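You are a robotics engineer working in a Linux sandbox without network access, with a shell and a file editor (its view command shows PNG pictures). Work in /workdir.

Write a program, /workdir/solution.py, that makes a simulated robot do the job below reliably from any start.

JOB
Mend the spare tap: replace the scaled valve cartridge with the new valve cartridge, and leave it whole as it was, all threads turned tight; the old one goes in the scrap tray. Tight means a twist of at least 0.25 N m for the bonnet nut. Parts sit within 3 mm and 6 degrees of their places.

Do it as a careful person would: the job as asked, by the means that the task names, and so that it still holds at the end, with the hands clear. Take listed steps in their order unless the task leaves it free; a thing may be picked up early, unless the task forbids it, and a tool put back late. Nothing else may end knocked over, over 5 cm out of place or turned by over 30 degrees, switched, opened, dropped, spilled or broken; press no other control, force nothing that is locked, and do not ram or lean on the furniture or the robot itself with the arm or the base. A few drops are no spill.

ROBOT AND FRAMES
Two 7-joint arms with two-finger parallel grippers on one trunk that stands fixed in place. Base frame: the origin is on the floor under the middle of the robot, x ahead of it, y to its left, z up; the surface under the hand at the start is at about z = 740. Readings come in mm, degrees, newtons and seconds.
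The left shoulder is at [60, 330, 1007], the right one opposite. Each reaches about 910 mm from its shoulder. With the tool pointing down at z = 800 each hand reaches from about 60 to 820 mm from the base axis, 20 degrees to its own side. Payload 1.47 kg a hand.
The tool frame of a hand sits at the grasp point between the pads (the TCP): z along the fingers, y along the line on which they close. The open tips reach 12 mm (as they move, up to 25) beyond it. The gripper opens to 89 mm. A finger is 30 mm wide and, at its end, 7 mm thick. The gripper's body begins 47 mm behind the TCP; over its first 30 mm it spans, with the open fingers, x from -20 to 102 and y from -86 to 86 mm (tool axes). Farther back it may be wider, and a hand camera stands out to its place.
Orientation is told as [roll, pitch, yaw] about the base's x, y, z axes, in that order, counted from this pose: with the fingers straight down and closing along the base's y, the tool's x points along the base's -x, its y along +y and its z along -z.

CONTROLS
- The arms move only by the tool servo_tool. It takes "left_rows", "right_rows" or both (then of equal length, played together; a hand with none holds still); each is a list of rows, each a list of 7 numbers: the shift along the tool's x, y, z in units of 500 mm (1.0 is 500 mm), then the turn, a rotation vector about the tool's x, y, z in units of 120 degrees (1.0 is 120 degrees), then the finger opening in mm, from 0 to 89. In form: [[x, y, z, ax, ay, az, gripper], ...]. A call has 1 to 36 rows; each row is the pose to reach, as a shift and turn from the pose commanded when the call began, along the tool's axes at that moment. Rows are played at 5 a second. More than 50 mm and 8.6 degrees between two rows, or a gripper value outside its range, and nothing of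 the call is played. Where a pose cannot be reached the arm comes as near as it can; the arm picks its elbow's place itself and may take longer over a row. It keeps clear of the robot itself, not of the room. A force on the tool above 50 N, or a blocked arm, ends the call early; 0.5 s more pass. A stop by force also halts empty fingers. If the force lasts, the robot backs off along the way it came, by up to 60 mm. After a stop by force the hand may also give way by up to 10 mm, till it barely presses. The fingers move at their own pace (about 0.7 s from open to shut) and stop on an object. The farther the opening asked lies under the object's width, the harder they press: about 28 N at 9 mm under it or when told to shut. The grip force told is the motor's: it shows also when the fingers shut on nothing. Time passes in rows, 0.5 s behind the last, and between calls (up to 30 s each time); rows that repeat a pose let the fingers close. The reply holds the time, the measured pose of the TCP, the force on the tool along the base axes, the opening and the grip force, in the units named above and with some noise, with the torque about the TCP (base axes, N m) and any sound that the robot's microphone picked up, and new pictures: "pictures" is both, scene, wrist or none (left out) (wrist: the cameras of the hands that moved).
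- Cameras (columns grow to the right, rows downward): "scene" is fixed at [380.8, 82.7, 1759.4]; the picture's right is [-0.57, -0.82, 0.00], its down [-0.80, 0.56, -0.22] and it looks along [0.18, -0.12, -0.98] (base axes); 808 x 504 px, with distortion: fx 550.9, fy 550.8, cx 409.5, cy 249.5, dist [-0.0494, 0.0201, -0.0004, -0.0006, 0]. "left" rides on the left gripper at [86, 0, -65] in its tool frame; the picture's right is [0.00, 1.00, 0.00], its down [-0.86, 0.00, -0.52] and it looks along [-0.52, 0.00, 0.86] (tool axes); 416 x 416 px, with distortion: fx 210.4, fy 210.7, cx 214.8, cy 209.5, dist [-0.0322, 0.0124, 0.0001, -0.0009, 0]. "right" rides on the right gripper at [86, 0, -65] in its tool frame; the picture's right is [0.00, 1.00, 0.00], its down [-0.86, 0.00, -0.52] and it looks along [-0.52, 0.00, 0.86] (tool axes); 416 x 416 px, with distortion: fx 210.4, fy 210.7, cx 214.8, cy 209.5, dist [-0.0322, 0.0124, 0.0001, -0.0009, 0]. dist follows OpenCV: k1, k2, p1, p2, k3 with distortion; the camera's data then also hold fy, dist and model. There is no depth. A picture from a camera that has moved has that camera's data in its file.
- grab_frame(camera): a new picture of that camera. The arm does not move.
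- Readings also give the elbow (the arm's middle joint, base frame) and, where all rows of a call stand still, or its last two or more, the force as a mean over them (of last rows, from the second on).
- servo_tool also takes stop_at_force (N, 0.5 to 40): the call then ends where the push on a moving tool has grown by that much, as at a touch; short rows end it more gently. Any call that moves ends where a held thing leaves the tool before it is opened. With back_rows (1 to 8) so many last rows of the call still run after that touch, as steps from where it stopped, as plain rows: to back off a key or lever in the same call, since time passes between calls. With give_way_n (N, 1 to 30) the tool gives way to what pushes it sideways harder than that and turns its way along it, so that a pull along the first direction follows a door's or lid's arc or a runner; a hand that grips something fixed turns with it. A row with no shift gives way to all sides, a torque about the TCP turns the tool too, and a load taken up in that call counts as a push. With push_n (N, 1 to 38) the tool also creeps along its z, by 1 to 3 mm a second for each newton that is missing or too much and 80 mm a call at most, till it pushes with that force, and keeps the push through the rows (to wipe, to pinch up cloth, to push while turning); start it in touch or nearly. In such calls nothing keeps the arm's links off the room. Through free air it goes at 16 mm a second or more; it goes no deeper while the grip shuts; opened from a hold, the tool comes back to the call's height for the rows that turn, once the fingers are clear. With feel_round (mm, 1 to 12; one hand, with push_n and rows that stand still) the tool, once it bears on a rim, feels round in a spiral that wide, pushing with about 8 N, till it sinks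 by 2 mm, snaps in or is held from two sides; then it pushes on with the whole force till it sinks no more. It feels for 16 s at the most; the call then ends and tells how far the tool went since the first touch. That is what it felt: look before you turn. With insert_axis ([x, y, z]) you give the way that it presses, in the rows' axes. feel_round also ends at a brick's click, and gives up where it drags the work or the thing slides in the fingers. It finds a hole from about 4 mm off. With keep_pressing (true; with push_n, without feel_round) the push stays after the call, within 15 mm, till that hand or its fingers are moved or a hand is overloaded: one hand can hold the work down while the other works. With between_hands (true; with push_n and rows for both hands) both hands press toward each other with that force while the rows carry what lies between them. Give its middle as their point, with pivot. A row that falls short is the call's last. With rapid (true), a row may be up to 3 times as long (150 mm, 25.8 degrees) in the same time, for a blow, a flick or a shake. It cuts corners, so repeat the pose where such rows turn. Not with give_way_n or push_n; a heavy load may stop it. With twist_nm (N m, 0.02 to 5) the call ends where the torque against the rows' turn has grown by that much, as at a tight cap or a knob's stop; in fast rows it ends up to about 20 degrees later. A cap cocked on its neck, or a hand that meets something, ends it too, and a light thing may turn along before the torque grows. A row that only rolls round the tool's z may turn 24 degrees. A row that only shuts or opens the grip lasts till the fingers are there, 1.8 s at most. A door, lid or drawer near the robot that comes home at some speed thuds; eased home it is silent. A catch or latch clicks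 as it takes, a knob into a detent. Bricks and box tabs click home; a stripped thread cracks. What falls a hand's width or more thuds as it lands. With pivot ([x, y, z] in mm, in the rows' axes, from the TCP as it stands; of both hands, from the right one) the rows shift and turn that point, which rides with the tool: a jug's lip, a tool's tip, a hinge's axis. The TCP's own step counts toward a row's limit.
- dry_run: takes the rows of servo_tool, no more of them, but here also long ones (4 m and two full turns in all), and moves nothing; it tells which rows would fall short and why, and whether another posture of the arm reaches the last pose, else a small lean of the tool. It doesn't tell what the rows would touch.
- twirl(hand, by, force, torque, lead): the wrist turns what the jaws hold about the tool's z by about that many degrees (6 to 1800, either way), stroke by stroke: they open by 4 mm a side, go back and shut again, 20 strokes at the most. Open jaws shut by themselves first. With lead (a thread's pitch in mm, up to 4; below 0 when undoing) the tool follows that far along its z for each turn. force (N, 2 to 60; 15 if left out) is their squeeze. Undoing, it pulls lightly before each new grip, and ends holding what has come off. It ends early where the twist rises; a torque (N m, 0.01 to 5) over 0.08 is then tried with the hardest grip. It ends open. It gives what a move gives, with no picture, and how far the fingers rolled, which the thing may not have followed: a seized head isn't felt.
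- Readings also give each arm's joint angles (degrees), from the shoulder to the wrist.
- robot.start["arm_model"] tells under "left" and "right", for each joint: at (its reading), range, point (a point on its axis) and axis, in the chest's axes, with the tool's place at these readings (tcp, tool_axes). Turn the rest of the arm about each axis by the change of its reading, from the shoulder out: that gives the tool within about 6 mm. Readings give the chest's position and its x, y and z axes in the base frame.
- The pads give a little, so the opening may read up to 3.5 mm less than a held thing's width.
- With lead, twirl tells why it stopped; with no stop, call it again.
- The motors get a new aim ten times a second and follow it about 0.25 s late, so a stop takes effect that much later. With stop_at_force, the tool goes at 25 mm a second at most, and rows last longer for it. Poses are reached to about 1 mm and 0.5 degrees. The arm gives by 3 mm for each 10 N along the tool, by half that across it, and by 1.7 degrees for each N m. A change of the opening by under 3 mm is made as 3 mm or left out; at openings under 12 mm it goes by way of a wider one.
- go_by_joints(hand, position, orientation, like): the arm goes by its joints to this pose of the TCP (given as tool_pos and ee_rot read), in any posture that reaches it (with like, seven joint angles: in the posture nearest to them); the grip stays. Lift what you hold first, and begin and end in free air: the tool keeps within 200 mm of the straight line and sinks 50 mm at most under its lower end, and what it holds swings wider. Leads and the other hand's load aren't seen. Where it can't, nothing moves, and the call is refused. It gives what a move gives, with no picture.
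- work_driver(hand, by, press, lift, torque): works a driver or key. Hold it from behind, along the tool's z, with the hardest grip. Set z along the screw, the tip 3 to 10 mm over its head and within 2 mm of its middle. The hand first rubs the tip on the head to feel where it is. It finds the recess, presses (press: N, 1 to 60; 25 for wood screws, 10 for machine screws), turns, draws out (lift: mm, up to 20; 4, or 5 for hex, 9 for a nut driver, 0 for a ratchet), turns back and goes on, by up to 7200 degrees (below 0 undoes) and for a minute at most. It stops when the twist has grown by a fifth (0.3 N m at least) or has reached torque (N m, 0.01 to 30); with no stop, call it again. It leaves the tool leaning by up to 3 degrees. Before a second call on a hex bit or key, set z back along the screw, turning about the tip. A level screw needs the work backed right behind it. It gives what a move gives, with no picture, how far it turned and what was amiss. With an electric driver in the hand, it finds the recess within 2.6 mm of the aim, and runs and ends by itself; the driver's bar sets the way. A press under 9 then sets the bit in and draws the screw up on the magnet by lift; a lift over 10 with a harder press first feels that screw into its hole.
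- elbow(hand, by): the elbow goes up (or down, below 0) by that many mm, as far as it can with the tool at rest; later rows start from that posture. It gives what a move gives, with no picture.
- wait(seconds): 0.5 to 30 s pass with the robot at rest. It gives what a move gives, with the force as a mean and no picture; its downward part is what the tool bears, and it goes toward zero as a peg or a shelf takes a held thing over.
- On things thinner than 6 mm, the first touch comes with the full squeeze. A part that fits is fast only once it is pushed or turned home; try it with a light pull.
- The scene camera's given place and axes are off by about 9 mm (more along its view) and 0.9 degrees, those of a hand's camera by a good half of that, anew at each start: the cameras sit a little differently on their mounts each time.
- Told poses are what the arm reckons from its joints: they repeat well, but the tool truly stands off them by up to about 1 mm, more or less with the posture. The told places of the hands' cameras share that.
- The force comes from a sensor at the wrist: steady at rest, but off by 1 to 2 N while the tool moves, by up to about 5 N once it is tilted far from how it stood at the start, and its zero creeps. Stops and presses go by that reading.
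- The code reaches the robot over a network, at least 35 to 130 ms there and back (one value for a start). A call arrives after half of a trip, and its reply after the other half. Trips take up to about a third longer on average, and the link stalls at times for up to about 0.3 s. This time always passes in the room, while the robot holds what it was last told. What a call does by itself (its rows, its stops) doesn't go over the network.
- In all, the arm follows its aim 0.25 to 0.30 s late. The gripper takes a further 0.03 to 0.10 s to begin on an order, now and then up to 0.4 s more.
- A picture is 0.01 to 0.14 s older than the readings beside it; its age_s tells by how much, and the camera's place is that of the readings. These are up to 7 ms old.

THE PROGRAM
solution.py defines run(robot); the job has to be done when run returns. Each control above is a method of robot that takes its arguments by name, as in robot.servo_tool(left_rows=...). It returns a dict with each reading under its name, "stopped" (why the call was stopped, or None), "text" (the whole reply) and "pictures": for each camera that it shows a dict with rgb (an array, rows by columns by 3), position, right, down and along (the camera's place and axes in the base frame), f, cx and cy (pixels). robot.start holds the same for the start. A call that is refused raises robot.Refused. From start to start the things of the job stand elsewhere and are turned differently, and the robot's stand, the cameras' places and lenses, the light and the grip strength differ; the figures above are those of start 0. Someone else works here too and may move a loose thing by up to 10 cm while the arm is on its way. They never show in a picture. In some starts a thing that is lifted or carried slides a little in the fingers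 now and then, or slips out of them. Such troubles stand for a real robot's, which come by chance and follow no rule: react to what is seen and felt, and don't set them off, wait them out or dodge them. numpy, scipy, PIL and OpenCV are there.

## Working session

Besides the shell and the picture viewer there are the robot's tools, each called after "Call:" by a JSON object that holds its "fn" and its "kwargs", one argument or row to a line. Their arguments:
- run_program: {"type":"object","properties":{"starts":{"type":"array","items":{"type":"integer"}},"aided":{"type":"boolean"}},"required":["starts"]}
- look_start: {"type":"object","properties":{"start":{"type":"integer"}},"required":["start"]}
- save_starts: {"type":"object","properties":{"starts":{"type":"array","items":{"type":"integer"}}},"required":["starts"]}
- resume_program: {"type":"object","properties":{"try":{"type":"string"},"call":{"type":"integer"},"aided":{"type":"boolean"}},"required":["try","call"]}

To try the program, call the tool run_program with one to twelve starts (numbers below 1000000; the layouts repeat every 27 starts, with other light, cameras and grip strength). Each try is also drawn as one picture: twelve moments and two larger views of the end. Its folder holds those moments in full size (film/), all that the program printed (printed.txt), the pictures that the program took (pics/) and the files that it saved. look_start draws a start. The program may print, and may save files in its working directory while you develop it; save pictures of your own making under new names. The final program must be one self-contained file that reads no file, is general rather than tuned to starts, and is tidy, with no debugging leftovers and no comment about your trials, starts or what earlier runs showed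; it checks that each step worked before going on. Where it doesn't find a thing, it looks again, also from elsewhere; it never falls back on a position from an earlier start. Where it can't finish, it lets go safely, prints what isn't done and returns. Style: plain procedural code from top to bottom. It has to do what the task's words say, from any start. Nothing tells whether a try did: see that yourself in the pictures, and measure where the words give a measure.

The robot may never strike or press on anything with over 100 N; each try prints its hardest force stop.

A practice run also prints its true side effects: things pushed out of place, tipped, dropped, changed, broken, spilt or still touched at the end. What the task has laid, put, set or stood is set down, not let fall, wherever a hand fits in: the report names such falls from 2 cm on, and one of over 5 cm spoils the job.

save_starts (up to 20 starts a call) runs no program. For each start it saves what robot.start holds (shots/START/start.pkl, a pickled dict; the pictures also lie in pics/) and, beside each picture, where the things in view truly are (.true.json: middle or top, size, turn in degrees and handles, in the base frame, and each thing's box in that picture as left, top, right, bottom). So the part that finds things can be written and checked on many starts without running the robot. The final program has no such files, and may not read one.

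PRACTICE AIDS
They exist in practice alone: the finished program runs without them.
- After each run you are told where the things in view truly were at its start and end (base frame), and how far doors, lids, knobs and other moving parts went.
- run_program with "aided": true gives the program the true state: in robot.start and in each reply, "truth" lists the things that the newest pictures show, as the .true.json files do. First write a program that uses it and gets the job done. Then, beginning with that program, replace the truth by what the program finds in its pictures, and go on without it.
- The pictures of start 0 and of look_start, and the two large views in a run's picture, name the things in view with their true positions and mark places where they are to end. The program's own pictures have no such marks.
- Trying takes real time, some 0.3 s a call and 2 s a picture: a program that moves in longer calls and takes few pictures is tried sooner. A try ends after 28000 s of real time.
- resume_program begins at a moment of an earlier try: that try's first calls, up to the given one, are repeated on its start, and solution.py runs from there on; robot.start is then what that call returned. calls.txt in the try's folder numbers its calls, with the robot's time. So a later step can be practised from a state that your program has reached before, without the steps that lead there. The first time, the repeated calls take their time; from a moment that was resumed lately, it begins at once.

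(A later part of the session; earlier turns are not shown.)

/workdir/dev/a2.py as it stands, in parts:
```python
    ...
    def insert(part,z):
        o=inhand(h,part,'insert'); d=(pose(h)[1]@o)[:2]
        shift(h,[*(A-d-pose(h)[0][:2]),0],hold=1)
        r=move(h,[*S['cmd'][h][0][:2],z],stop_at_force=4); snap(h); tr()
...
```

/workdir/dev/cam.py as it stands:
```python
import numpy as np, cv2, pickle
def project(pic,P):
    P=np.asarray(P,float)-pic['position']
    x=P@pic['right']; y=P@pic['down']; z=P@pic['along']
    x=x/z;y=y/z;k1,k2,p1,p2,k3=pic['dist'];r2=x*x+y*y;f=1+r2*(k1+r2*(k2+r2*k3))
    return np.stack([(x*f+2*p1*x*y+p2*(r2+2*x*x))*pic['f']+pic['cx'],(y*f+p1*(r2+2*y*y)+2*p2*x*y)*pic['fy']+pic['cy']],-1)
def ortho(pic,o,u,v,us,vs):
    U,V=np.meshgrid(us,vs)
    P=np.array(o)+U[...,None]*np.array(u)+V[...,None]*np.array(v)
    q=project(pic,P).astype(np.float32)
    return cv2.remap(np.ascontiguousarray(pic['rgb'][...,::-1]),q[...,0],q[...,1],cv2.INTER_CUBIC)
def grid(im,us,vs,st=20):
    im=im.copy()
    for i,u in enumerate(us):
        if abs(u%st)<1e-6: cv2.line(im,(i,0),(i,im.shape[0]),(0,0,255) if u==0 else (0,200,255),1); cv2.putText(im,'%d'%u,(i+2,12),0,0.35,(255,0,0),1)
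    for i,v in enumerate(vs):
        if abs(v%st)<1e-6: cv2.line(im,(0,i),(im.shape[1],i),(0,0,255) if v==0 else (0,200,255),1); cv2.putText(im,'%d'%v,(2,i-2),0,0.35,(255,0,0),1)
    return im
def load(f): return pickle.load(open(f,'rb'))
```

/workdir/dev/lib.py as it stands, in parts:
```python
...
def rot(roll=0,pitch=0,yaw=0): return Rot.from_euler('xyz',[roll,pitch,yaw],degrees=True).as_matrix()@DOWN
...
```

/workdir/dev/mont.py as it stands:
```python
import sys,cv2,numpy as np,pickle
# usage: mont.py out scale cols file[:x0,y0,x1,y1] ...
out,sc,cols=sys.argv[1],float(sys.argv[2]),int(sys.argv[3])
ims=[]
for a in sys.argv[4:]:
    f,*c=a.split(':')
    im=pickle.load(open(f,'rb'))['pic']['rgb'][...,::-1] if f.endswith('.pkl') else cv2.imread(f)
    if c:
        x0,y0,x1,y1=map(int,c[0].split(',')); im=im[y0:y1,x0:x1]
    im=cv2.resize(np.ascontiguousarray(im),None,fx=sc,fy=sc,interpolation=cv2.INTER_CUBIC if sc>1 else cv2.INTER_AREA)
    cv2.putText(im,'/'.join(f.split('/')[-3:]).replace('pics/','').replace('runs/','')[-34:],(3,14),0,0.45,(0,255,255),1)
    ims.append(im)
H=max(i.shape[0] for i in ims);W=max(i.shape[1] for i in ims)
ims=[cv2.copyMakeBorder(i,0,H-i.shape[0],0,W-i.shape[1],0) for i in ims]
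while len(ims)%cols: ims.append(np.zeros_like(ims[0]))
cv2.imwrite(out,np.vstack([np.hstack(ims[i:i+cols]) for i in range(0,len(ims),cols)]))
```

View /workdir/view/m.png

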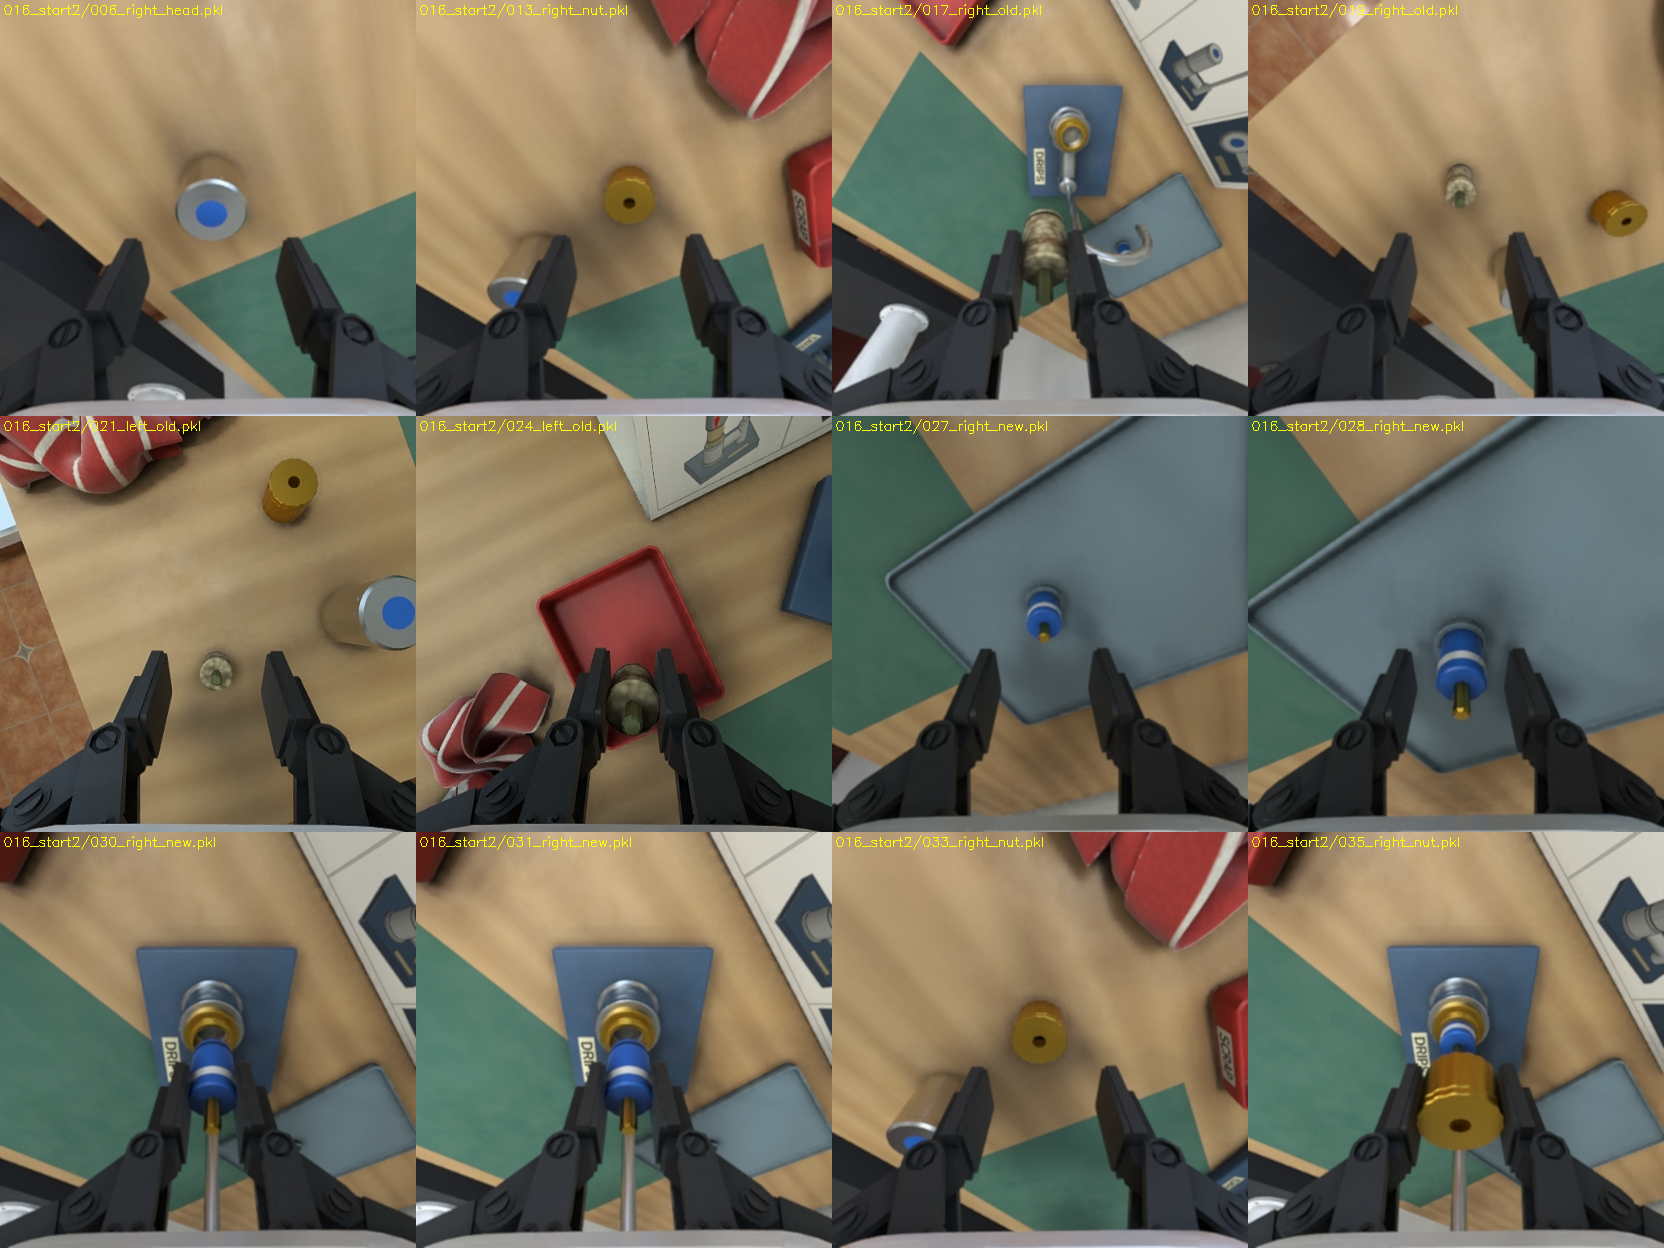

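```bash
cd /workdir; grep -n "INHAND\|LOST\|MOVED\|PULL\|SNAP\|TWIST" runs/01[456]*/printed.txt | cut -c1-170; tail -14 runs/016_start1/printed.txt | cut -c1-260; python3 - <<'E'
import pickle
d=pickle.load(open('/workdir/runs/016_start2/031_right_new.pkl','rb'))
print(d['r']['text']); print(d['r']['heard']); print(d['r']["right joints allow a turn about the tool's z of"], d['r']['right_mean force'])
for j in d['r']['arm_model']['right']['joints']: print(j)
E
```

```text
runs/015_start3/printed.txt:16:PULL head 14.2 grip 28.1
runs/015_start3/printed.txt:21:INHAND left tap head [-0.3  0.9 11. ] tilt 0 w 50.8 z 1009.0
runs/015_start3/printed.txt:24:INHAND carried head [-0.1  0.6 11.5] tilt 0 w 50.8 z 869.0
runs/015_start3/printed.txt:104:INHAND left tap nut [-0.3  0.5 11.3] tilt 0 w 39.9 z 1009.0
runs/015_start3/printed.txt:107:INHAND carried nut [-0.4  0.3 11.4] tilt 0 w 39.9 z 869.0
runs/015_start3/printed.txt:130:PULL old 6.9 grip 27.6
runs/015_start3/printed.txt:135:INHAND left tap old [-0.1  0.5 21. ] tilt 0 w 24.8 z 999.0
runs/015_start3/printed.txt:138:INHAND carried old [ 0.9  0.9 21.1] tilt 0 w 24.8 z 858.0
runs/015_start3/printed.txt:152:INHAND lifted old [-4.9  0.1  7.7] tilt 0 w 24.5 z 888.0
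runs/015_start3/printed.txt:155:INHAND carried old [-7.1  0.6  9. ] tilt 0 w 24.5 z 854.0
runs/015_start3/printed.txt:167:INHAND lifted new [ 0.5 -0.  20.3] tilt 0 w 24.8 z 872.0
runs/015_start3/printed.txt:172:INHAND at tap new [ 0.6  0.5 21.2] tilt 0 w 24.5 z 858.0
runs/015_start3/printed.txt:173:INHAND insert new [ 0.6  0.5 21.2] tilt 0 w 24.5 z 858.0
runs/015_start3/printed.txt:190:INHAND insert nut [-0.1  0.1 10.5] tilt 0 w 39.9 z 879.0
runs/015_start3/printed.txt:258:INHAND insert head [ 0.6  0.5 10.9] tilt 0 w 50.8 z 889.0
runs/015_start3/printed.txt:276:SNAP 18.9
runs/016_start1/printed.txt:25:PULL head 13.1 grip 27.9
runs/016_start1/printed.txt:30:INHAND lef head 0 0 10 t0
runs/016_start1/printed.txt:33:INHAND car head 0 0 10 t0
runs/016_start1/printed.txt:62:INHAND lef nut 0 0 11 t0
runs/016_start1/printed.txt:65:INHAND car nut 0 0 15 t0
runs/016_start1/printed.txt:89:PULL old 15.7 grip 28.2
runs/016_start1/printed.txt:94:INHAND lef old 1 0 22 t0
runs/016_start1/printed.txt:97:INHAND car old 0 0 22 t0
runs/016_start1/printed.txt:111:INHAND lif old -6 -1 8 t0
runs/016_start1/printed.txt:114:INHAND car old -5 0 8 t1
runs/016_start1/printed.txt:126:INHAND lif new 1 0 20 t0
runs/016_start1/printed.txt:131:INHAND at  new -1 0 21 t0
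runs/016_start1/printed.txt:132:INHAND ins new -1 0 21 t0
runs/016_start1/printed.txt:150:INHAND ins nut 234 -195 135 t180
runs/016_start1/printed.txt:151:LOST nut {'name': 'bonnet nut', 'centre': [555.0, 174.0, 754.0], 'size': [40.0, 40.0, 29.0], 'yaw': 151.0, 'tilt': 180, 'foot_top_z': [740
runs/016_start2/printed.txt:26:PULL head 16.7 grip 27.9
runs/016_start2/printed.txt:31:INHAND lef head 1 1 9 t0
runs/016_start2/printed.txt:34:INHAND car head 1 1 8 t0
runs/016_start2/printed.txt:63:INHAND lef nut -1 1 12 t0
runs/016_start2/printed.txt:66:INHAND car nut -1 0 12 t0
runs/016_start2/printed.txt:91:PULL old 12.3 grip 27.9
runs/016_start2/printed.txt:96:INHAND lef old 1 0 21 t0
runs/016_start2/printed.txt:99:INHAND car old 0 0 21 t0
runs/016_start2/printed.txt:113:INHAND lif old -4 0 8 t0
runs/016_start2/printed.txt:116:INHAND car old -5 -1 9 t1
runs/016_start2/printed.txt:128:INHAND lif new 2 0 21 t0
runs/016_start2/printed.txt:133:INHAND at  new 1 0 21 t0
runs/016_start2/printed.txt:134:INHAND ins new 1 0 21 t0
runs/016_start2/printed.txt:151:INHAND ins nut 1 0 11 t0
 r t224 620.6 -108.9 1020.4 | 0.1 0.1 -108.9 | e -0.6 1.0 0.4 | F -0.2 -0.1 0.2 | M 0.03 -0.02 -0.01 | w 49.7 0.1 
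 r t225 621.3 -109.9 1020.4 | 0.1 0.1 -109.0 | e 0.7 -1.0 0.0 | F -0.1 -0.1 0.2 | M 0.02 -0.02 -0.01 | w 57.6 0.1 
 r t227 551.6 80.9 1021.1 | 0.2 0.0 -120.3 | e 1.6 -0.1 0.7 | F 0.1 -0.2 0.2 | M 0.02 0.0 0.0 | w 57.6 0.0 
 r t229 548.8 80.9 818.4 | -0.4 0.1 -119.7 | e -1.2 -0.1 -1.6 | F -0.1 0.0 0.1 | M -0.01 -0.01 0.0 | w 57.6 0.0 
 r t232 549.8 80.7 766.0 | -0.4 0.1 -119.7 | e -0.2 -0.3 1.0 | F -0.2 -0.1 0.3 | M 0.01 -0.02 0.01 | w 57.6 0.1 
 r t234 549.9 80.5 766.2 | -0.3 0.2 -119.7 | e -0.1 -0.5 1.2 | F -0.3 -0.2 0.3 | M 0.0 -0.04 0.01 | w 39.2 27.5 
 r t235 550.4 81.1 953.1 | 0.2 -0.1 -120.4 | e 0.4 0.1 -66.9 | F 0.0 -0.3 1.0 | M 0.04 0.0 0.0 | w 0.0 22.7 stopped in row 6 (right hand): the held thing left the tool; the commanded pose is now the measured one
STOP
 r t237 620.6 -109.4 1010.3 | -0.2 0.3 -108.7 | e -0.6 0.5 0.3 | F 0.1 0.0 0.1 | M 0.01 0.0 0.01 | w 0.0 22.8 
 r t238 646.2 -102.6 930.2 | 0.1 -0.4 -109.4 | e 0.9 -1.5 0.2 | F 0.3 -0.1 0.5 | M 0.01 0.03 0.0 | w 0.0 22.3 
 r t239 663.0 -110.4 889.7 | 0.3 0.0 -108.9 | e 0.1 0.9 -0.3 | F -0.1 -0.1 0.5 | M 0.03 -0.02 0.01 | w 0.0 23.0 
INHAND ins nut 234 -195 135 t180
LOST nut {'name': 'bonnet nut', 'centre': [555.0, 174.0, 754.0], 'size': [40.0, 40.0, 29.0], 'yaw': 151.0, 'tilt': 180, 'foot_top_z': [740.0, 769.0]}
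     spare  659 -142 845 y-109 t0; new va 663 -111 820 y103 t0; bonnet 555 174 754 y151 t180; scaled 768 79 772 y-117 t0;
clock: 238.1
left_tool_pos: [330.7, 379.5, 1000.9]
left_ee_rot: [-0.4, 0.0, 149.7]
left_contact_force: [0.0, 0.1, -0.2]
left_moment: [-0.02, 0.0, 0.0]
left_width: 49.7
left_grasp_force: 0.1
left_joint angles: [66.2, -72.9, -45.3, 141.5, -44.2, 101.0, 9.1]
left_elbow: [-14.9, 591.0, 1127.9]
right_tool_pos: [718.9, -254.6, 878.8]
right_ee_rot: [0.1, 0.0, -132.8]
right_contact_force: [0.2, -0.1, 0.5]
right_moment: [0.0, 0.02, 0.01]
right_width: 24.8
right_grasp_force: 27.8
right_joint angles: [158.0, -54.6, -128.9, 66.4, -40.9, 76.2, -21.9]
right_elbow: [315.2, -389.0, 1149.9]
right joints allow a turn about the tool's z of: [210.0, -160.0]
chest position: [-0.2, 0.0, 1007.2]
chest axes: [[1.0, 0.0, 0.0001], [0.0, 1.0, 0.0], [-0.0001, 0.0, 1.0]]
pop
[210.0, -160.0] [-0.03, 0.15, 0.12]Traceback (most recent call last):
  File "<stdin>", line 4, in <module>
KeyError: 'joints'
```

```bash
cd /workdir; python3 - <<'E'
import pickle,json
d=pickle.load(open('/workdir/shots/0/start.pkl','rb'))
m=d['arm_model']
for h in m:
    print(h)
    v=m[h]
    if isinstance(v,dict):
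        for k in v: print('  ',k,v[k])
    else: print(v)
import glob,numpy as np
for s in range(27):
    T={}
    for f in glob.glob(f'shots/{s}/pics/*.true.json'):
        j=json.load(open(f))
        for t in (j if isinstance(j,list) else j.get('things',j)):
            T[t['name']]=t
    H=T['tap head']['centre']; 
    def g(n,k='centre'): 
        return [int(v) for v in T[n][k][:2]] if n in T else None
    print(s,'head',g('tap head'),'yaw',T['spare tap']['yaw'],'new',g('new valve cartridge'),'tray',g('scrap tray'),T['scrap tray']['yaw'],'spares',g('spares tray'),'card',g('tap leaflet'),T['tap leaflet']['yaw'] if 'tap leaflet' in T else '', 'towel',g('red tea towel'))
print(T.keys())
E
```

```text
left
   at [53.69, -21.66, -16.29, 112.12, -5.93, 88.79, -141.32]
   range [[-175.0, 175.0], [-116.0, 118.0], [-175.0, 175.0], [-3.0, 181.0], [-175.0, 175.0], [-95.0, 178.0], [-175.0, 175.0]]
   point [[60.0, 330.0, 0.0], [60.0, 330.0, 0.0], [-4.0, 417.1, 272.3], [35.6, 388.1, 290.9], [309.4, 179.6, 360.5], [309.4, 179.6, 360.5], [368.7, 132.2, 263.5]]
   axis [[0.0, 0.0, -1.0], [0.8059, 0.5921, 0.0], [0.2185, -0.2974, -0.9294], [0.6192, 0.7784, -0.1035], [-0.781, 0.6241, 0.0218], [0.6243, 0.7812, -0.0002], [0.0007, -0.0003, 1.0]]
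   slides [False, False, False, False, False, False, False]
   tcp [368.6, 132.2, 113.7]
   tool_axes [[-1.0, -0.0009, 0.0007], [-0.0009, 1.0, 0.0003], [-0.0007, 0.0003, -1.0]]
right
   at [82.7, -23.1, -49.55, 118.67, -17.85, 77.29, -140.46]
   range [[-175.0, 175.0], [-116.0, 118.0], [-175.0, 175.0], [-3.0, 181.0], [-175.0, 175.0], [-95.0, 178.0], [-175.0, 175.0]]
   point [[60.0, -330.0, 0.0], [60.0, -330.0, 0.0], [45.4, -444.0, 269.5], [89.0, -418.0, 282.9], [374.3, -213.3, 280.2], [374.3, -213.3, 280.2], [433.1, -164.8, 183.4]]
   axis [[0.0, 0.0, 1.0], [-0.9919, 0.127, 0.0], [-0.0498, -0.3891, 0.9198], [-0.5547, 0.7767, 0.2985], [0.7527, 0.6213, -0.218], [-0.6367, 0.7711, -0.0007], [0.0021, 0.0008, -1.0]]
   slides [False, False, False, False, False, False, False]
   tcp [433.4, -164.7, 33.6]
   tool_axes [[-1.0, -0.0001, -0.0021], [-0.0001, 1.0, 0.0008], [0.0021, 0.0008, -1.0]]Traceback (most recent call last):
  File "<stdin>", line 20, in <module>
KeyError: 'scrap tray'
```

```bash
cd /workdir; cat > dev/truth.py <<'E'
import json,glob
def truth(s):
    T={}
    for f in glob.glob(f'/workdir/shots/{s}/pics/*.true.json'):
        j=json.load(open(f))
        for t in (j if isinstance(j,list) else j.get('things',j)):
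            T[t['name']]=t
    return T
E
python3 - <<'E'
import sys; sys.path.insert(0,'dev')
from truth import truth
import numpy as np
for s in range(27):
    T=truth(s)
    def g(n,k='centre'): 
        return ' '.join('%4d'%v for v in [*T[n][k][:2],T[n].get('yaw',0)]) if n in T else '      -       '
    print('%2d'%s,'head',g('tap head')[:9],'tap',g('spare tap'),'| new',g('new valve cartridge')[:9],'| tray',g('scrap tray'),'| spares',g('spares tray'),'| card',g('tap leaflet'),'| towel',g('red tea towel')[:9])
print(T.keys())
E
```

```text
 0 head  486   15 tap  472  -13 -128 | new  593 -256 | tray       -        | spares  617 -291 -100 | card       -        | towel       -  
 1 head  662 -111 tap  659 -142 -109 | new  686 -407 | tray       -        | spares  719 -433  -83 | card       -        | towel       -  
 2 head  719 -254 tap  703 -281 -133 | new  649 -518 | tray  747  -22  -91 | spares  678 -549  -92 | card       -        | towel  686  176
 3 head  601  -54 tap  612  -83  -82 | new  681 -379 | tray       -        | spares       -        | card       -        | towel       -  
 4 head  601   -2 tap  615  -29  -75 | new  594 -271 | tray       -        | spares  616 -307 -103 | card       -        | towel       -  
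 5 head  550  -80 tap  575  -98  -48 | new  700 -325 | tray       -        | spares       -        | card       -        | towel       -  
 6 head  695  -91 tap  706 -120  -82 | new  679 -362 | tray       -        | spares       -        | card       -        | towel       -  
 7 head  554 -135 tap  560 -165  -91 | new  635 -423 | tray  770   70  -83 | spares       -        | card       -        | towel  686  276
 8 head  646 -118 tap  644 -148 -106 | new  697 -380 | tray       -        | spares       -        | card       -        | towel       -  
 9 head  619  -15 tap  600  -39 -140 | new  629 -310 | tray  665  151  -87 | spares       -        | card       -        | towel  686  375
10 head  691 -148 tap  685 -178 -114 | new  643 -401 | tray  614   85 -111 | spares       -        | card       -        | towel       -  
11 head  683   61 tap  679   31 -109 | new  727 -220 | tray       -        | spares       -        | card       -        | towel       -  
12 head  635  -72 tap  647 -100  -78 | new  642 -350 | tray       -        | spares       -        | card       -        | towel       -  
13 head  598  -44 tap  602  -74  -95 | new  677 -303 | tray  676  165  -65 | spares  706 -334  -91 | card       -        | towel       -  
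14 head  653  -45 tap  672  -69  -62 | new  748 -316 | tray       -        | spares       -        | card       -        | towel       -  
15 head  581   -7 tap  588  -37  -89 | new  680 -254 | tray       -        | spares       -        | card       -        | towel       -  
16 head  640   46 tap  644   15  -95 | new  596 -271 | tray       -        | spares  618 -308 -104 | card       -        | towel       -  
17 head  681  -13 tap  680  -44 -104 | new  644 -308 | tray  610  163 -116 | spares       -        | card       -        | towel       -  
18 head  607 -150 tap  621 -177  -74 | new  700 -375 | tray       -        | spares  730 -405  -90 | card       -        | towel       -  
19 head  585   27 tap  585   -4 -102 | new  673 -279 | tray       -        | spares       -        | card       -        | towel       -  
20 head  596  103 tap  601   73  -92 | new  634 -224 | tray       -        | spares       -        | card       -        | towel       -  
21 head  626  -90 tap  626 -120 -103 | new  624 -375 | tray       -        | spares  654 -404  -89 | card       -        | towel       -  
22 head  610   22 tap  628   -3  -66 | new  676 -264 | tray       -        | spares       -        | card       -        | towel       -  
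23 head  589 -165 tap  616 -180  -40 | new  643 -419 | tray       -        | spares       -        | card       -        | towel       -  
24 head  699 -107 tap  700 -138 -101 | new  627 -368 | tray  678  120  -90 | spares       -        | card       -        | towel  686  326
25 head  509    6 tap  519  -23  -84 | new  589 -275 | tray  592  214  -69 | spares       -        | card       -        | towel       -  
26 head  526   19 tap  548   -3  -57 | new  585 -275 | tray       -        | spares       -        | card       -        | towel       -  
dict_keys(['spare tap', 'new valve cartridge', 'tap head', 'scrap'])
```

```bash
cd /workdir; R=runs/016_start2; python3 dev/mont.py view/m.png 4 3 $R/cal3.pkl:40,230,150,340 $R/cal3.pkl:280,230,390,340 runs/016_start1/cal3.pkl:40,230,150,340 $R/survey_left.pkl:40,230,150,340 $R/027_right_new.pkl:90,215,200,325 $R/027_right_new.pkl:230,215,340,325
```

```text
(no output)
```

View /workdir/view/m.png

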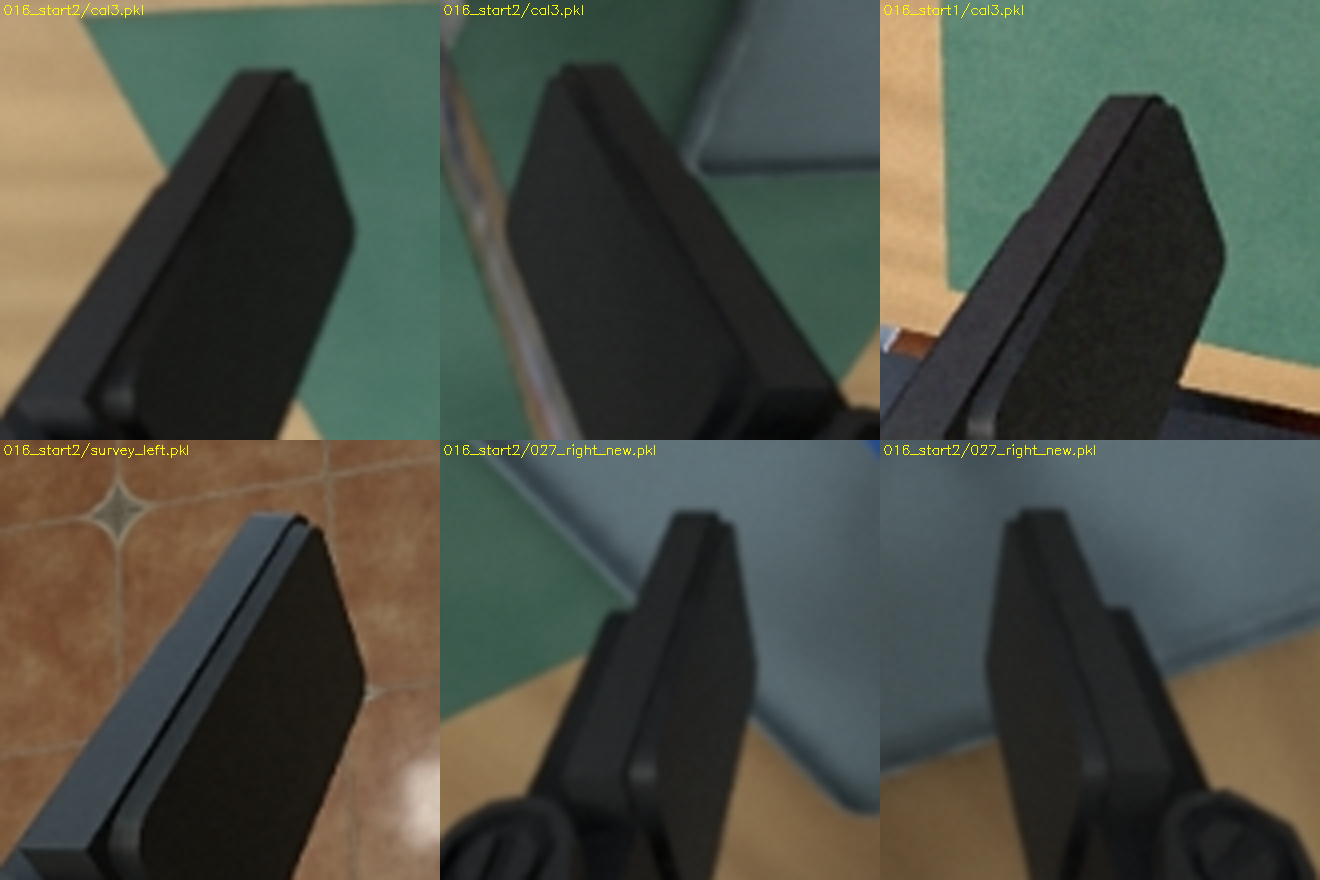

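```bash
cd /workdir; cat > dev/g1.py <<'E'
import sys; sys.path.insert(0,'/workdir/dev')
import numpy as np, cv2, pickle
from cam import *
from scipy.optimize import least_squares
from scipy.spatial.transform import Rotation as Rot
def corr(pic,m):
    R=np.stack([pic['right'],pic['down'],pic['along']],1); q=dict(pic)
    q['position']=pic['position']+R@m[:3]; R=R@Rot.from_rotvec(m[3:],degrees=True).as_matrix()
    q['right'],q['down'],q['along']=R.T; return q
def dot(pic,c):
    us=np.arange(-22,22.01,0.25)
    for it in range(2):
        im=ortho(pic,c,[1,0,0],[0,1,0],us,us).astype(float)+8
        b=np.log(im[...,0]/im[...,2]); rr=np.hypot(*np.meshgrid(us,us))
        inn=np.median(b[rr<5]); out=np.median(b[(rr>15)&(rr<20)])
        m=((b>(inn+out)/2)&(rr<19)).astype(np.uint8)
        n,l,st,ce=cv2.connectedComponentsWithStats(m); k=1+np.argmax(st[1:,4])
        c=np.array(c)+[*(ce[k]*0.25-22),0]
    return project(pic,c),np.sqrt(st[k,4]/np.pi)*.25
def ba(run,names):
    D=[load(f'{run}/{n}.pkl') for n in names]
    c=[t for t in D[0]['truth'] if t['name']=='tap head'][0]['centre']; c=np.array([c[0],c[1],856.])
    O=[dot(d['pic'],c) for d in D]
    def res(x): return np.concatenate([(project(corr(d['pic'],x[:6]),[*x[6:8],856])-o[0])/0.5 for d,o in zip(D,O)]+[x[:3]/3,x[3:6]/.35])
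    s=least_squares(res,np.r_[np.zeros(6),c[:2]])
    return s.x,c,res(s.x)[:-6]*.5,[dot(corr(d['pic'],s.x[:6]),c)[1] for d in D]
if __name__=='__main__':
  for run in ('runs/016_start1','runs/016_start2'):
    for names in (['cal0','cal1','cal2','cal3','cal4'],['cal0','cal1','cal2','cal3','cal4','002_right_head','003_right_head']):
        x,c,r,rad=ba(run,names); print(x.round(2),c,r.round(1),np.round(rad,1))
E
python3 dev/g1.py
```

```text
[ 2.3600e+00  1.8900e+00  4.1300e+00 -3.8000e-01  2.3000e-01  8.0000e-02
  6.6240e+02 -1.1367e+02] [ 662. -111.  856.] [-0.   0.1  0.1  0.1  0.1  0.3 -0.  -0.  -0.1 -0.2] [10.4 10.8 10.8 10.8 10.7]
[ 2.1700e+00  2.2200e+00  5.1500e+00 -2.7000e-01  2.9000e-01  1.2000e-01
  6.6237e+02 -1.1365e+02] [ 662. -111.  856.] [-0.1  0.  -0.   0.   0.   0.2  0.   0.1 -0.  -0.2  0.5  0.1 -0.2 -0.1] [10.4 10.8 10.7 10.7 10.6 10.7 10.6]
[ 1.1100e+00  4.1400e+00  5.4400e+00 -6.1000e-01  3.0000e-01  1.4000e-01
  7.1994e+02 -2.5237e+02] [ 719. -254.  856.] [ 0.   0.4  0.1 -0.1  0.2  0.3  0.1 -0.2 -0.3 -0.1] [10.1 10.5 10.6 10.4 10.6]
[ 1.0300e+00  4.5300e+00  5.6200e+00 -5.1000e-01  3.2000e-01  1.5000e-01
  7.1999e+02 -2.5232e+02] [ 719. -254.  856.] [-0.   0.4  0.1 -0.2  0.2  0.2  0.1 -0.5 -0.1 -0.4 -0.   0.8 -0.  -0.1] [10.  10.5 10.6 10.4 10.6 10.6 10.4]
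```

```bash
cd /workdir; sed -n 8,62p runs/016_start1/printed.txt | cut -c1-150
```

```text
 r t17 661.9 -111.1 1000.5 | 0.0 0.0 -150.2 | e -0.1 -0.1 0.5 | F 0.0 0.1 -0.2 | M -0.01 0.01 0.01 | w 88.7 0.2 
 r t20 661.8 -111.1 1000.4 | 0.1 0.0 -59.9 | e -0.2 -0.1 0.4 | F 0.0 -0.1 -0.5 | M 0.0 -0.01 -0.01 | w 88.7 0.1 
 r t22 661.4 -110.6 1000.5 | 0.1 0.0 -109.3 | e -0.6 0.4 0.5 | F 0.2 -0.1 0.0 | M 0.02 0.03 0.0 | w 88.7 0.1 
 r t23 619.9 -109.6 1010.5 | 0.1 0.1 -109.2 | e -0.5 0.0 0.5 | F -0.4 -0.1 0.3 | M 0.02 -0.05 -0.01 | w 88.7 0.1 
 r t25 644.2 -100.7 930.6 | 0.0 0.0 -109.2 | e -0.2 0.1 0.6 | F 0.2 -0.2 -0.1 | M 0.02 0.02 -0.01 | w 88.7 0.0 
 r t26 661.6 -111.6 899.4 | 0.0 0.0 -109.2 | e -0.4 -0.6 -0.6 | F 0.1 -0.1 -0.2 | M 0.02 0.02 0.0 | w 88.7 0.1 
 r t28 661.8 -111.4 894.7 | 0.0 0.0 -159.0 | e -0.2 -0.4 -0.3 | F 0.0 -0.1 0.1 | M 0.02 -0.01 -0.01 | w 88.7 0.1 
 r t31 662.3 -111.5 894.8 | 0.1 -0.1 -59.1 | e 0.3 -0.5 -0.2 | F -0.2 0.0 0.2 | M 0.01 -0.03 0.0 | w 88.7 0.0 
 r t32 662.2 -111.4 894.7 | 0.1 -0.1 -58.9 | e 0.2 -0.4 -0.3 | F 0.0 0.0 0.3 | M 0.01 -0.01 0.0 | w 70.0 0.0 
 r t34 662.5 -110.6 895.3 | 0.1 0.1 -109.1 | e 0.5 0.4 0.3 | F 0.1 -0.2 -0.2 | M 0.03 0.0 0.01 | w 70.0 0.1 
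 r t35 662.8 -111.1 892.0 | 0.1 0.0 -109.0 | e 0.8 -0.1 0.0 | F 0.0 -0.3 0.1 | M 0.03 -0.01 -0.01 | w 70.0 0.0 
 r t38 662.2 -111.1 837.2 | 0.1 0.0 -109.0 | e 0.2 -0.1 0.2 | F 0.0 -0.2 0.0 | M 0.02 0.0 0.0 | w 70.0 0.0 
 r t39 662.3 -111.2 837.4 | 0.1 0.0 -109.0 | e 0.3 -0.2 0.4 | F 0.1 -0.3 0.1 | M 0.03 0.01 0.0 | w 50.8 27.8 
 r t40 662.3 -111.2 837.4 | 0.1 0.0 -109.0 | e 0.3 -0.1 -1.6 | F 1.6 0.3 -4.2 | M 0.04 -0.01 0.0 | w 50.8 28.1 
 r t42 662.3 -111.2 837.4 | 0.1 0.0 -109.0 | e -0.1 -0.2 -3.6 | F 2.8 0.7 -7.9 | M 0.07 -0.04 -0.01 | w 50.8 27.6 
 r t42 662.4 -111.2 837.4 | 0.0 0.0 -109.0 | e -0.7 -0.4 -5.6 | F -2.3 0.3 -13.1 | M 0.06 -0.06 -0.04 | w 50.8 28.5 
 r t44 664.1 -111.5 850.5 | 0.5 0.3 -109.0 | e 1.6 -0.8 5.5 | F -2.8 -1.8 0.1 | M 0.01 0.08 0.01 | w 50.8 27.9 heard: pop
PULL head 13.1 grip 27.9
     spare  659 -142 845 y-109 t0; new va 686 -407 772 y97 t0; tap he 664 -112 840 y-109 t0;
 r t44 662.0 -111.8 900.1 | 0.1 0.0 -109.0 | e 0.0 -0.8 0.1 | F 0.2 -0.1 -0.7 | M 0.01 0.04 -0.01 | w 50.8 28.1 
 r t46 644.5 -100.9 929.6 | 0.1 0.0 -109.0 | e 0.1 -0.1 -0.4 | F 0.0 -0.2 -0.4 | M 0.03 -0.01 -0.01 | w 50.8 27.5 
 r t48 620.4 -110.1 1019.3 | 0.1 0.0 -109.0 | e 0.0 -0.5 -0.7 | F 0.1 -0.3 -0.3 | M 0.05 0.01 0.0 | w 50.8 27.9 
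INHAND lef head 0 0 10 t0
 r t50 430.5 59.8 1019.8 | 0.1 -0.2 -119.8 | e 0.5 -0.2 0.5 | F 0.2 -0.3 -0.2 | M 0.04 0.03 0.01 | w 50.8 28.3 
 r t53 429.3 61.2 880.0 | -0.2 0.4 -120.3 | e -0.7 1.2 0.0 | F 0.1 0.0 -0.4 | M 0.0 0.01 0.0 | w 50.8 28.0 
INHAND car head 0 0 10 t0
 r t54 429.8 59.9 815.3 | 0.1 -0.2 -119.8 | e -0.2 -0.1 0.3 | F 0.2 -0.2 -0.3 | M 0.03 0.03 0.01 | w 50.8 27.6 
 r t56 429.7 59.8 779.3 | 0.1 -0.2 -119.8 | e -0.3 -0.2 29.3 | F 0.3 -0.3 0.3 | M 0.03 -0.01 -0.01 | w 50.8 27.7 stopped in row 2 (right hand): the fo
 r t57 429.7 59.8 779.3 | 0.1 -0.2 -119.8 | e 0.0 0.0 0.0 | F 0.1 -0.1 0.1 | M 0.02 0.01 0.01 | w 70.0 0.1 
 r t58 429.7 59.3 859.0 | 0.2 -0.2 -119.8 | e 0.0 -0.5 -0.3 | F -0.1 -0.2 -0.2 | M 0.03 -0.02 0.0 | w 70.0 0.0 
 r t60 430.1 59.5 1020.4 | 0.2 0.0 -120.2 | e 0.4 -0.3 0.4 | F 0.2 -0.1 -0.3 | M 0.02 0.02 0.0 | w 70.0 0.0 
 r t62 620.8 -109.2 1008.6 | -0.2 0.1 -108.9 | e 0.4 0.4 -1.4 | F -0.2 -0.5 0.0 | M 0.07 -0.03 0.0 | w 70.0 0.1 
 r t63 644.5 -101.2 930.0 | -0.2 0.0 -108.9 | e 0.1 -0.4 0.0 | F 0.0 -0.2 0.1 | M 0.04 0.0 0.01 | w 70.0 0.0 
 r t65 661.7 -110.7 890.6 | 0.2 -0.2 -108.9 | e -0.3 0.3 0.6 | F 0.1 -0.3 0.1 | M 0.05 0.02 0.01 | w 70.0 0.0 
 r t66 661.8 -110.8 890.6 | 0.2 -0.2 -108.9 | e -0.2 0.2 0.6 | F 0.1 -0.3 0.0 | M 0.03 0.02 0.0 | w 58.0 0.1 
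 r t66 661.8 -110.9 890.5 | 0.2 -0.2 -108.9 | e -0.2 0.1 0.5 | F 0.0 -0.4 0.1 | M 0.05 0.0 0.0 | w 58.0 0.1 
 r t67 662.0 -110.8 888.2 | 0.2 -0.2 -108.9 | e 0.0 0.2 0.2 | F 0.1 -0.2 0.1 | M 0.04 0.02 -0.01 | w 58.0 0.0 
 r t70 662.3 -111.0 833.2 | 0.2 -0.2 -108.9 | e 0.3 0.0 0.2 | F 0.2 -0.3 0.1 | M 0.04 0.03 0.0 | w 58.0 0.1 
 r t72 662.3 -111.1 833.2 | 0.2 -0.2 -108.9 | e 0.3 -0.1 0.2 | F 1.1 -0.3 0.1 | M 0.06 0.38 0.03 | w 40.0 28.2 
turn r t78 662.0 -111.3 834.1 | 0.1 -0.1 -54.0 | e 0.0 -0.3 0.6 | F 1.4 0.3 0.1 | M 0.03 -0.08 0.02 | w 39.6 28.1 
turn r t82 661.8 -111.0 834.2 | 0.1 -0.1 -53.8 | e -0.2 0.0 0.3 | F 0.4 -0.4 0.0 | M 0.12 -0.25 0.04 | w 38.3 28.1 
turn r t86 662.0 -111.1 834.7 | 0.2 -0.1 -53.8 | e 0.0 -0.1 0.3 | F 0.4 -0.8 0.0 | M 0.05 -0.2 0.04 | w 39.6 27.8 
turn r t90 661.7 -111.0 835.5 | 0.2 -0.4 -54.0 | e -0.3 0.0 0.7 | F 0.4 -0.9 0.0 | M 0.11 -0.21 -0.02 | w 39.6 28.3 
turn r t94 662.1 -111.4 835.9 | 0.1 -0.2 -54.0 | e 0.1 -0.4 0.6 | F 0.2 -0.7 0.3 | M 0.02 0.01 -0.05 | w 39.6 27.2 
turn r t99 662.3 -111.5 836.5 | 0.2 -0.1 -54.1 | e 0.3 -0.5 0.7 | F -0.4 -0.4 0.4 | M 0.03 -0.02 0.02 | w 39.6 28.3 
turn r t103 662.2 -111.5 837.2 | 0.1 -0.1 -53.8 | e 0.2 -0.5 1.0 | F 0.1 0.0 0.5 | M 0.03 0.02 0.0 | w 40.0 28.2 
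turn r t107 662.0 -111.4 837.7 | 0.2 -0.1 -54.0 | e 0.0 -0.4 1.0 | F 0.4 0.2 0.6 | M 0.01 -0.01 -0.03 | w 38.9 28.1 
turn r t112 661.8 -111.0 838.0 | 0.1 -0.1 -54.1 | e -0.2 0.0 0.9 | F -0.1 -0.7 0.6 | M 0.04 -0.01 -0.04 | w 39.6 28.1 
turn r t116 662.1 -111.1 837.5 | 0.2 -0.2 -54.1 | e 0.1 -0.1 -0.1 | F -0.1 -0.7 -0.1 | M 0.03 -0.02 0.0 | w 40.0 28.0 
 r t117 662.1 -110.9 842.4 | 0.2 -0.2 -54.3 | e 0.1 0.1 0.8 | F -0.1 -0.2 -1.0 | M 0.03 -0.02 0.0 | w 40.0 28.0 
STROKES 9 1100.0
 r t119 662.2 -110.8 900.8 | 0.2 -0.2 -109.1 | e 0.2 0.2 0.8 | F 0.0 -0.2 -1.2 | M 0.04 0.0 0.0 | w 39.6 27.8 
 r t121 644.6 -100.3 930.3 | 0.2 -0.2 -109.0 | e 0.2 0.5 0.3 | F -0.1 -0.2 -1.1 | M 0.03 -0.03 0.0 | w 39.6 27.9 
 r t122 619.8 -109.0 1019.0 | 0.1 -0.3 -109.0 | e -0.6 0.6 -1.0 | F 0.3 -0.4 -0.9 | M 0.05 0.02 0.0 | w 39.6 28.1 
INHAND lef nut 0 0 11 t0
```

```bash
cd /workdir; cat > dev/g2.py <<'E'
from g1 import *
from lib import rot
np.set_printoptions(suppress=True,precision=2,linewidth=200)
ims=[]
for run in ('runs/016_start1','runs/016_start2'):
    x,c,r,rad=ba(run,['cal0','cal1','cal2','cal3','cal4','002_right_head','003_right_head'])
    print(x)
    for n in ['cal0','cal1','cal2','cal3','cal4','002_right_head','003_right_head']:
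        d=load(f'{run}/{n}.pkl'); pic=d['pic']; px,_=dot(pic,c)
        s=least_squares(lambda p:project(pic,[*p,856])-px,c[:2]); p=np.array(d['r']['right_tool_pos']); R=rot(*d['r']['right_ee_rot'])
        print(n,s.x-c[:2],'tool',R.T@np.r_[s.x-c[:2],0],d['r']['right_ee_rot'],R.T@(pic['position']-p),R.T@pic['along'],d['r']['right_joint angles'])
    d=load(f'{run}/cal3.pkl'); p=np.array(d['r']['right_tool_pos']); R=rot(*d['r']['right_ee_rot']); pic=corr(d['pic'],x[:6])
    us=np.arange(-30,30,.125); vs=np.arange(-30,30,.125)
    for sg in (1,-1):
        ims.append(grid(ortho(pic,p+R[:,1]*sg*44.4,R[:,0],R[:,2],us,vs),us,vs,10))
cv2.imwrite('view/m.png',np.hstack(ims))
E
cd /workdir; PYTHONPATH=dev python3 dev/g2.py
```

```text
Traceback (most recent call last):
  File "/workdir/dev/g2.py", line 1, in <module>
    from g1 import *
  File "/workdir/dev/g1.py", line 2, in <module>
    import numpy as np, cv2, pickle
ModuleNotFoundError: No module named 'cv2'
```

View /workdir/view/m.png

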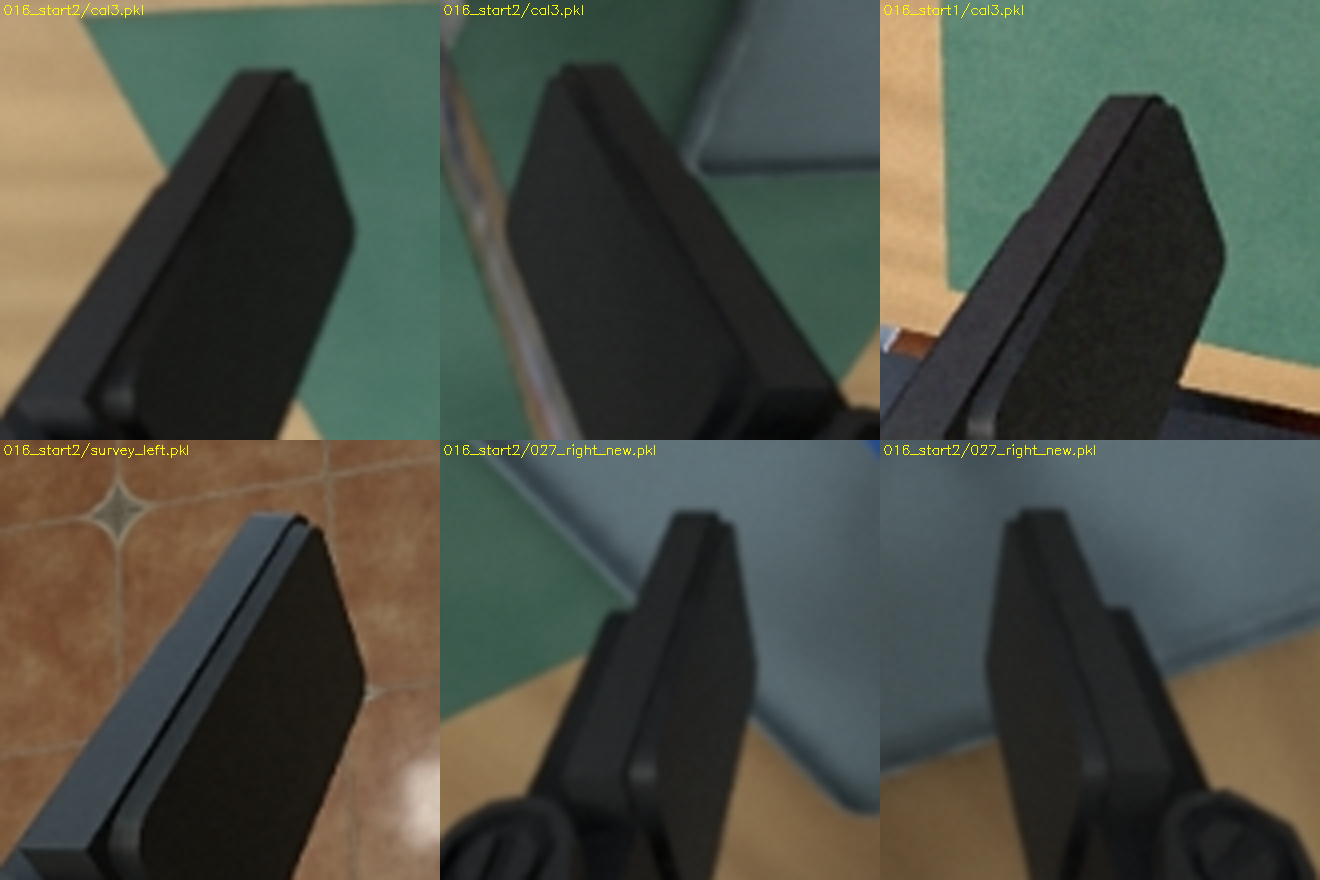

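```bash
cd /workdir; python3 dev/g2.py
```

```text
[   2.17    2.22    5.15   -0.27    0.29    0.12  662.37 -113.65]
cal0 [ 5.49 -4.81] tool [ 6.92 -2.31 -0.02] [-0.1, -0.2, 120.3] [ 88.63   0.85 -64.61] [-0.52  0.    0.86] [45.3, 43.7, -47.0, 59.6, 30.6, 87.7, 65.8]
cal1 [2.52 2.5 ] tool [ 3.43 -0.92  0.  ] [0.0, 0.0, -150.2] [ 85.57   2.1  -64.5 ] [-0.52 -0.    0.86] [38.7, 39.7, -32.9, 60.4, 20.4, 85.1, -19.4]
cal2 [-4.93 -0.39] tool [ 2.14 -4.46 -0.01] [0.1, 0.0, -59.9] [ 84.24  -0.64 -64.2 ] [-0.52 -0.    0.86] [30.9, 37.1, -18.5, 61.0, 11.2, 83.4, -105.4]
cal3 [1.96 1.03] tool [ 2.2  -0.26  0.  ] [0.0, 0.0, -159.0] [ 86.03   2.18 -64.5 ] [-0.52 -0.    0.86] [42.9, 42.1, -34.2, 75.6, 23.7, 69.4, -13.7]
cal4 [-3.42 -1.89] tool [ 0.13 -3.91 -0.01] [0.1, -0.1, -59.1] [ 84.18  -0.72 -64.45] [-0.52 -0.    0.86] [30.8, 38.3, -15.6, 76.2, 10.4, 66.8, -106.6]
002_right_head [-1.73  0.9 ] tool [ 0.29 -1.93 -0.  ] [0.1, 0.0, -109.0] [ 84.06   0.67 -64.2 ] [-0.52 -0.    0.86] [37.1, 40.0, -25.0, 76.0, 17.0, 67.5, -60.2]
003_right_head [-2.29 -2.58] tool [-3.18 -1.33 -0.  ] [0.1, 0.0, -109.0] [ 84.29   1.02 -64.4 ] [-0.52 -0.    0.86] [37.8, 43.6, -25.0, 79.8, 19.5, 60.8, -61.7]
[   1.03    4.53    5.62   -0.51    0.32    0.15  719.99 -252.32]
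cal0 [ 5.73 -5.7 ] tool [ 7.08 -3.89 -0.03] [0.1, -0.2, 106.4] [ 86.19  -0.93 -64.5 ] [-0.52 -0.    0.86] [30.5, 47.6, -50.0, 54.0, 34.6, 90.8, 65.7]
cal1 [7.77 6.26] tool [ 9.24 -3.76  0.02] [0.0, 0.1, -163.3] [ 87.24  -1.22 -64.75] [-0.52  0.    0.86] [25.5, 43.5, -36.6, 55.4, 24.3, 87.4, -20.7]
cal2 [-3.8   8.81] tool [ 9.53 -1.09  0.01] [0.3, 0.1, -73.2] [ 87.48   1.23 -64.54] [-0.52  0.    0.86] [18.8, 40.5, -22.6, 56.3, 14.6, 85.3, -106.7]
cal3 [6.99 3.14] tool [ 6.81 -3.51 -0.02] [0.0, -0.2, 177.0] [ 86.9   -1.76 -64.2 ] [-0.52  0.    0.86] [28.8, 49.3, -38.6, 65.4, 29.3, 74.7, -4.3]
cal4 [-1.37  7.45] tool [ 7.56 -0.45 -0.03] [-0.1, -0.2, -83.0] [ 87.57   1.2  -64.61] [-0.52  0.    0.86] [20.5, 45.4, -23.0, 66.2, 16.9, 71.7, -98.6]
002_right_head [4.4  7.82] tool [ 8.72 -2.09 -0.01] [-0.2, -0.1, -132.8] [ 88.55  -0.14 -64.45] [-0.52  0.    0.86] [25.7, 47.5, -32.3, 66.1, 24.5, 73.0, -52.3]
003_right_head [2.58 5.41] tool [ 5.72 -1.78 -0.  ] [-0.2, -0.1, -132.8] [ 87.85  -0.31 -64.35] [-0.52 -0.    0.86] [25.6, 50.3, -30.5, 70.4, 25.4, 66.0, -53.2]
```

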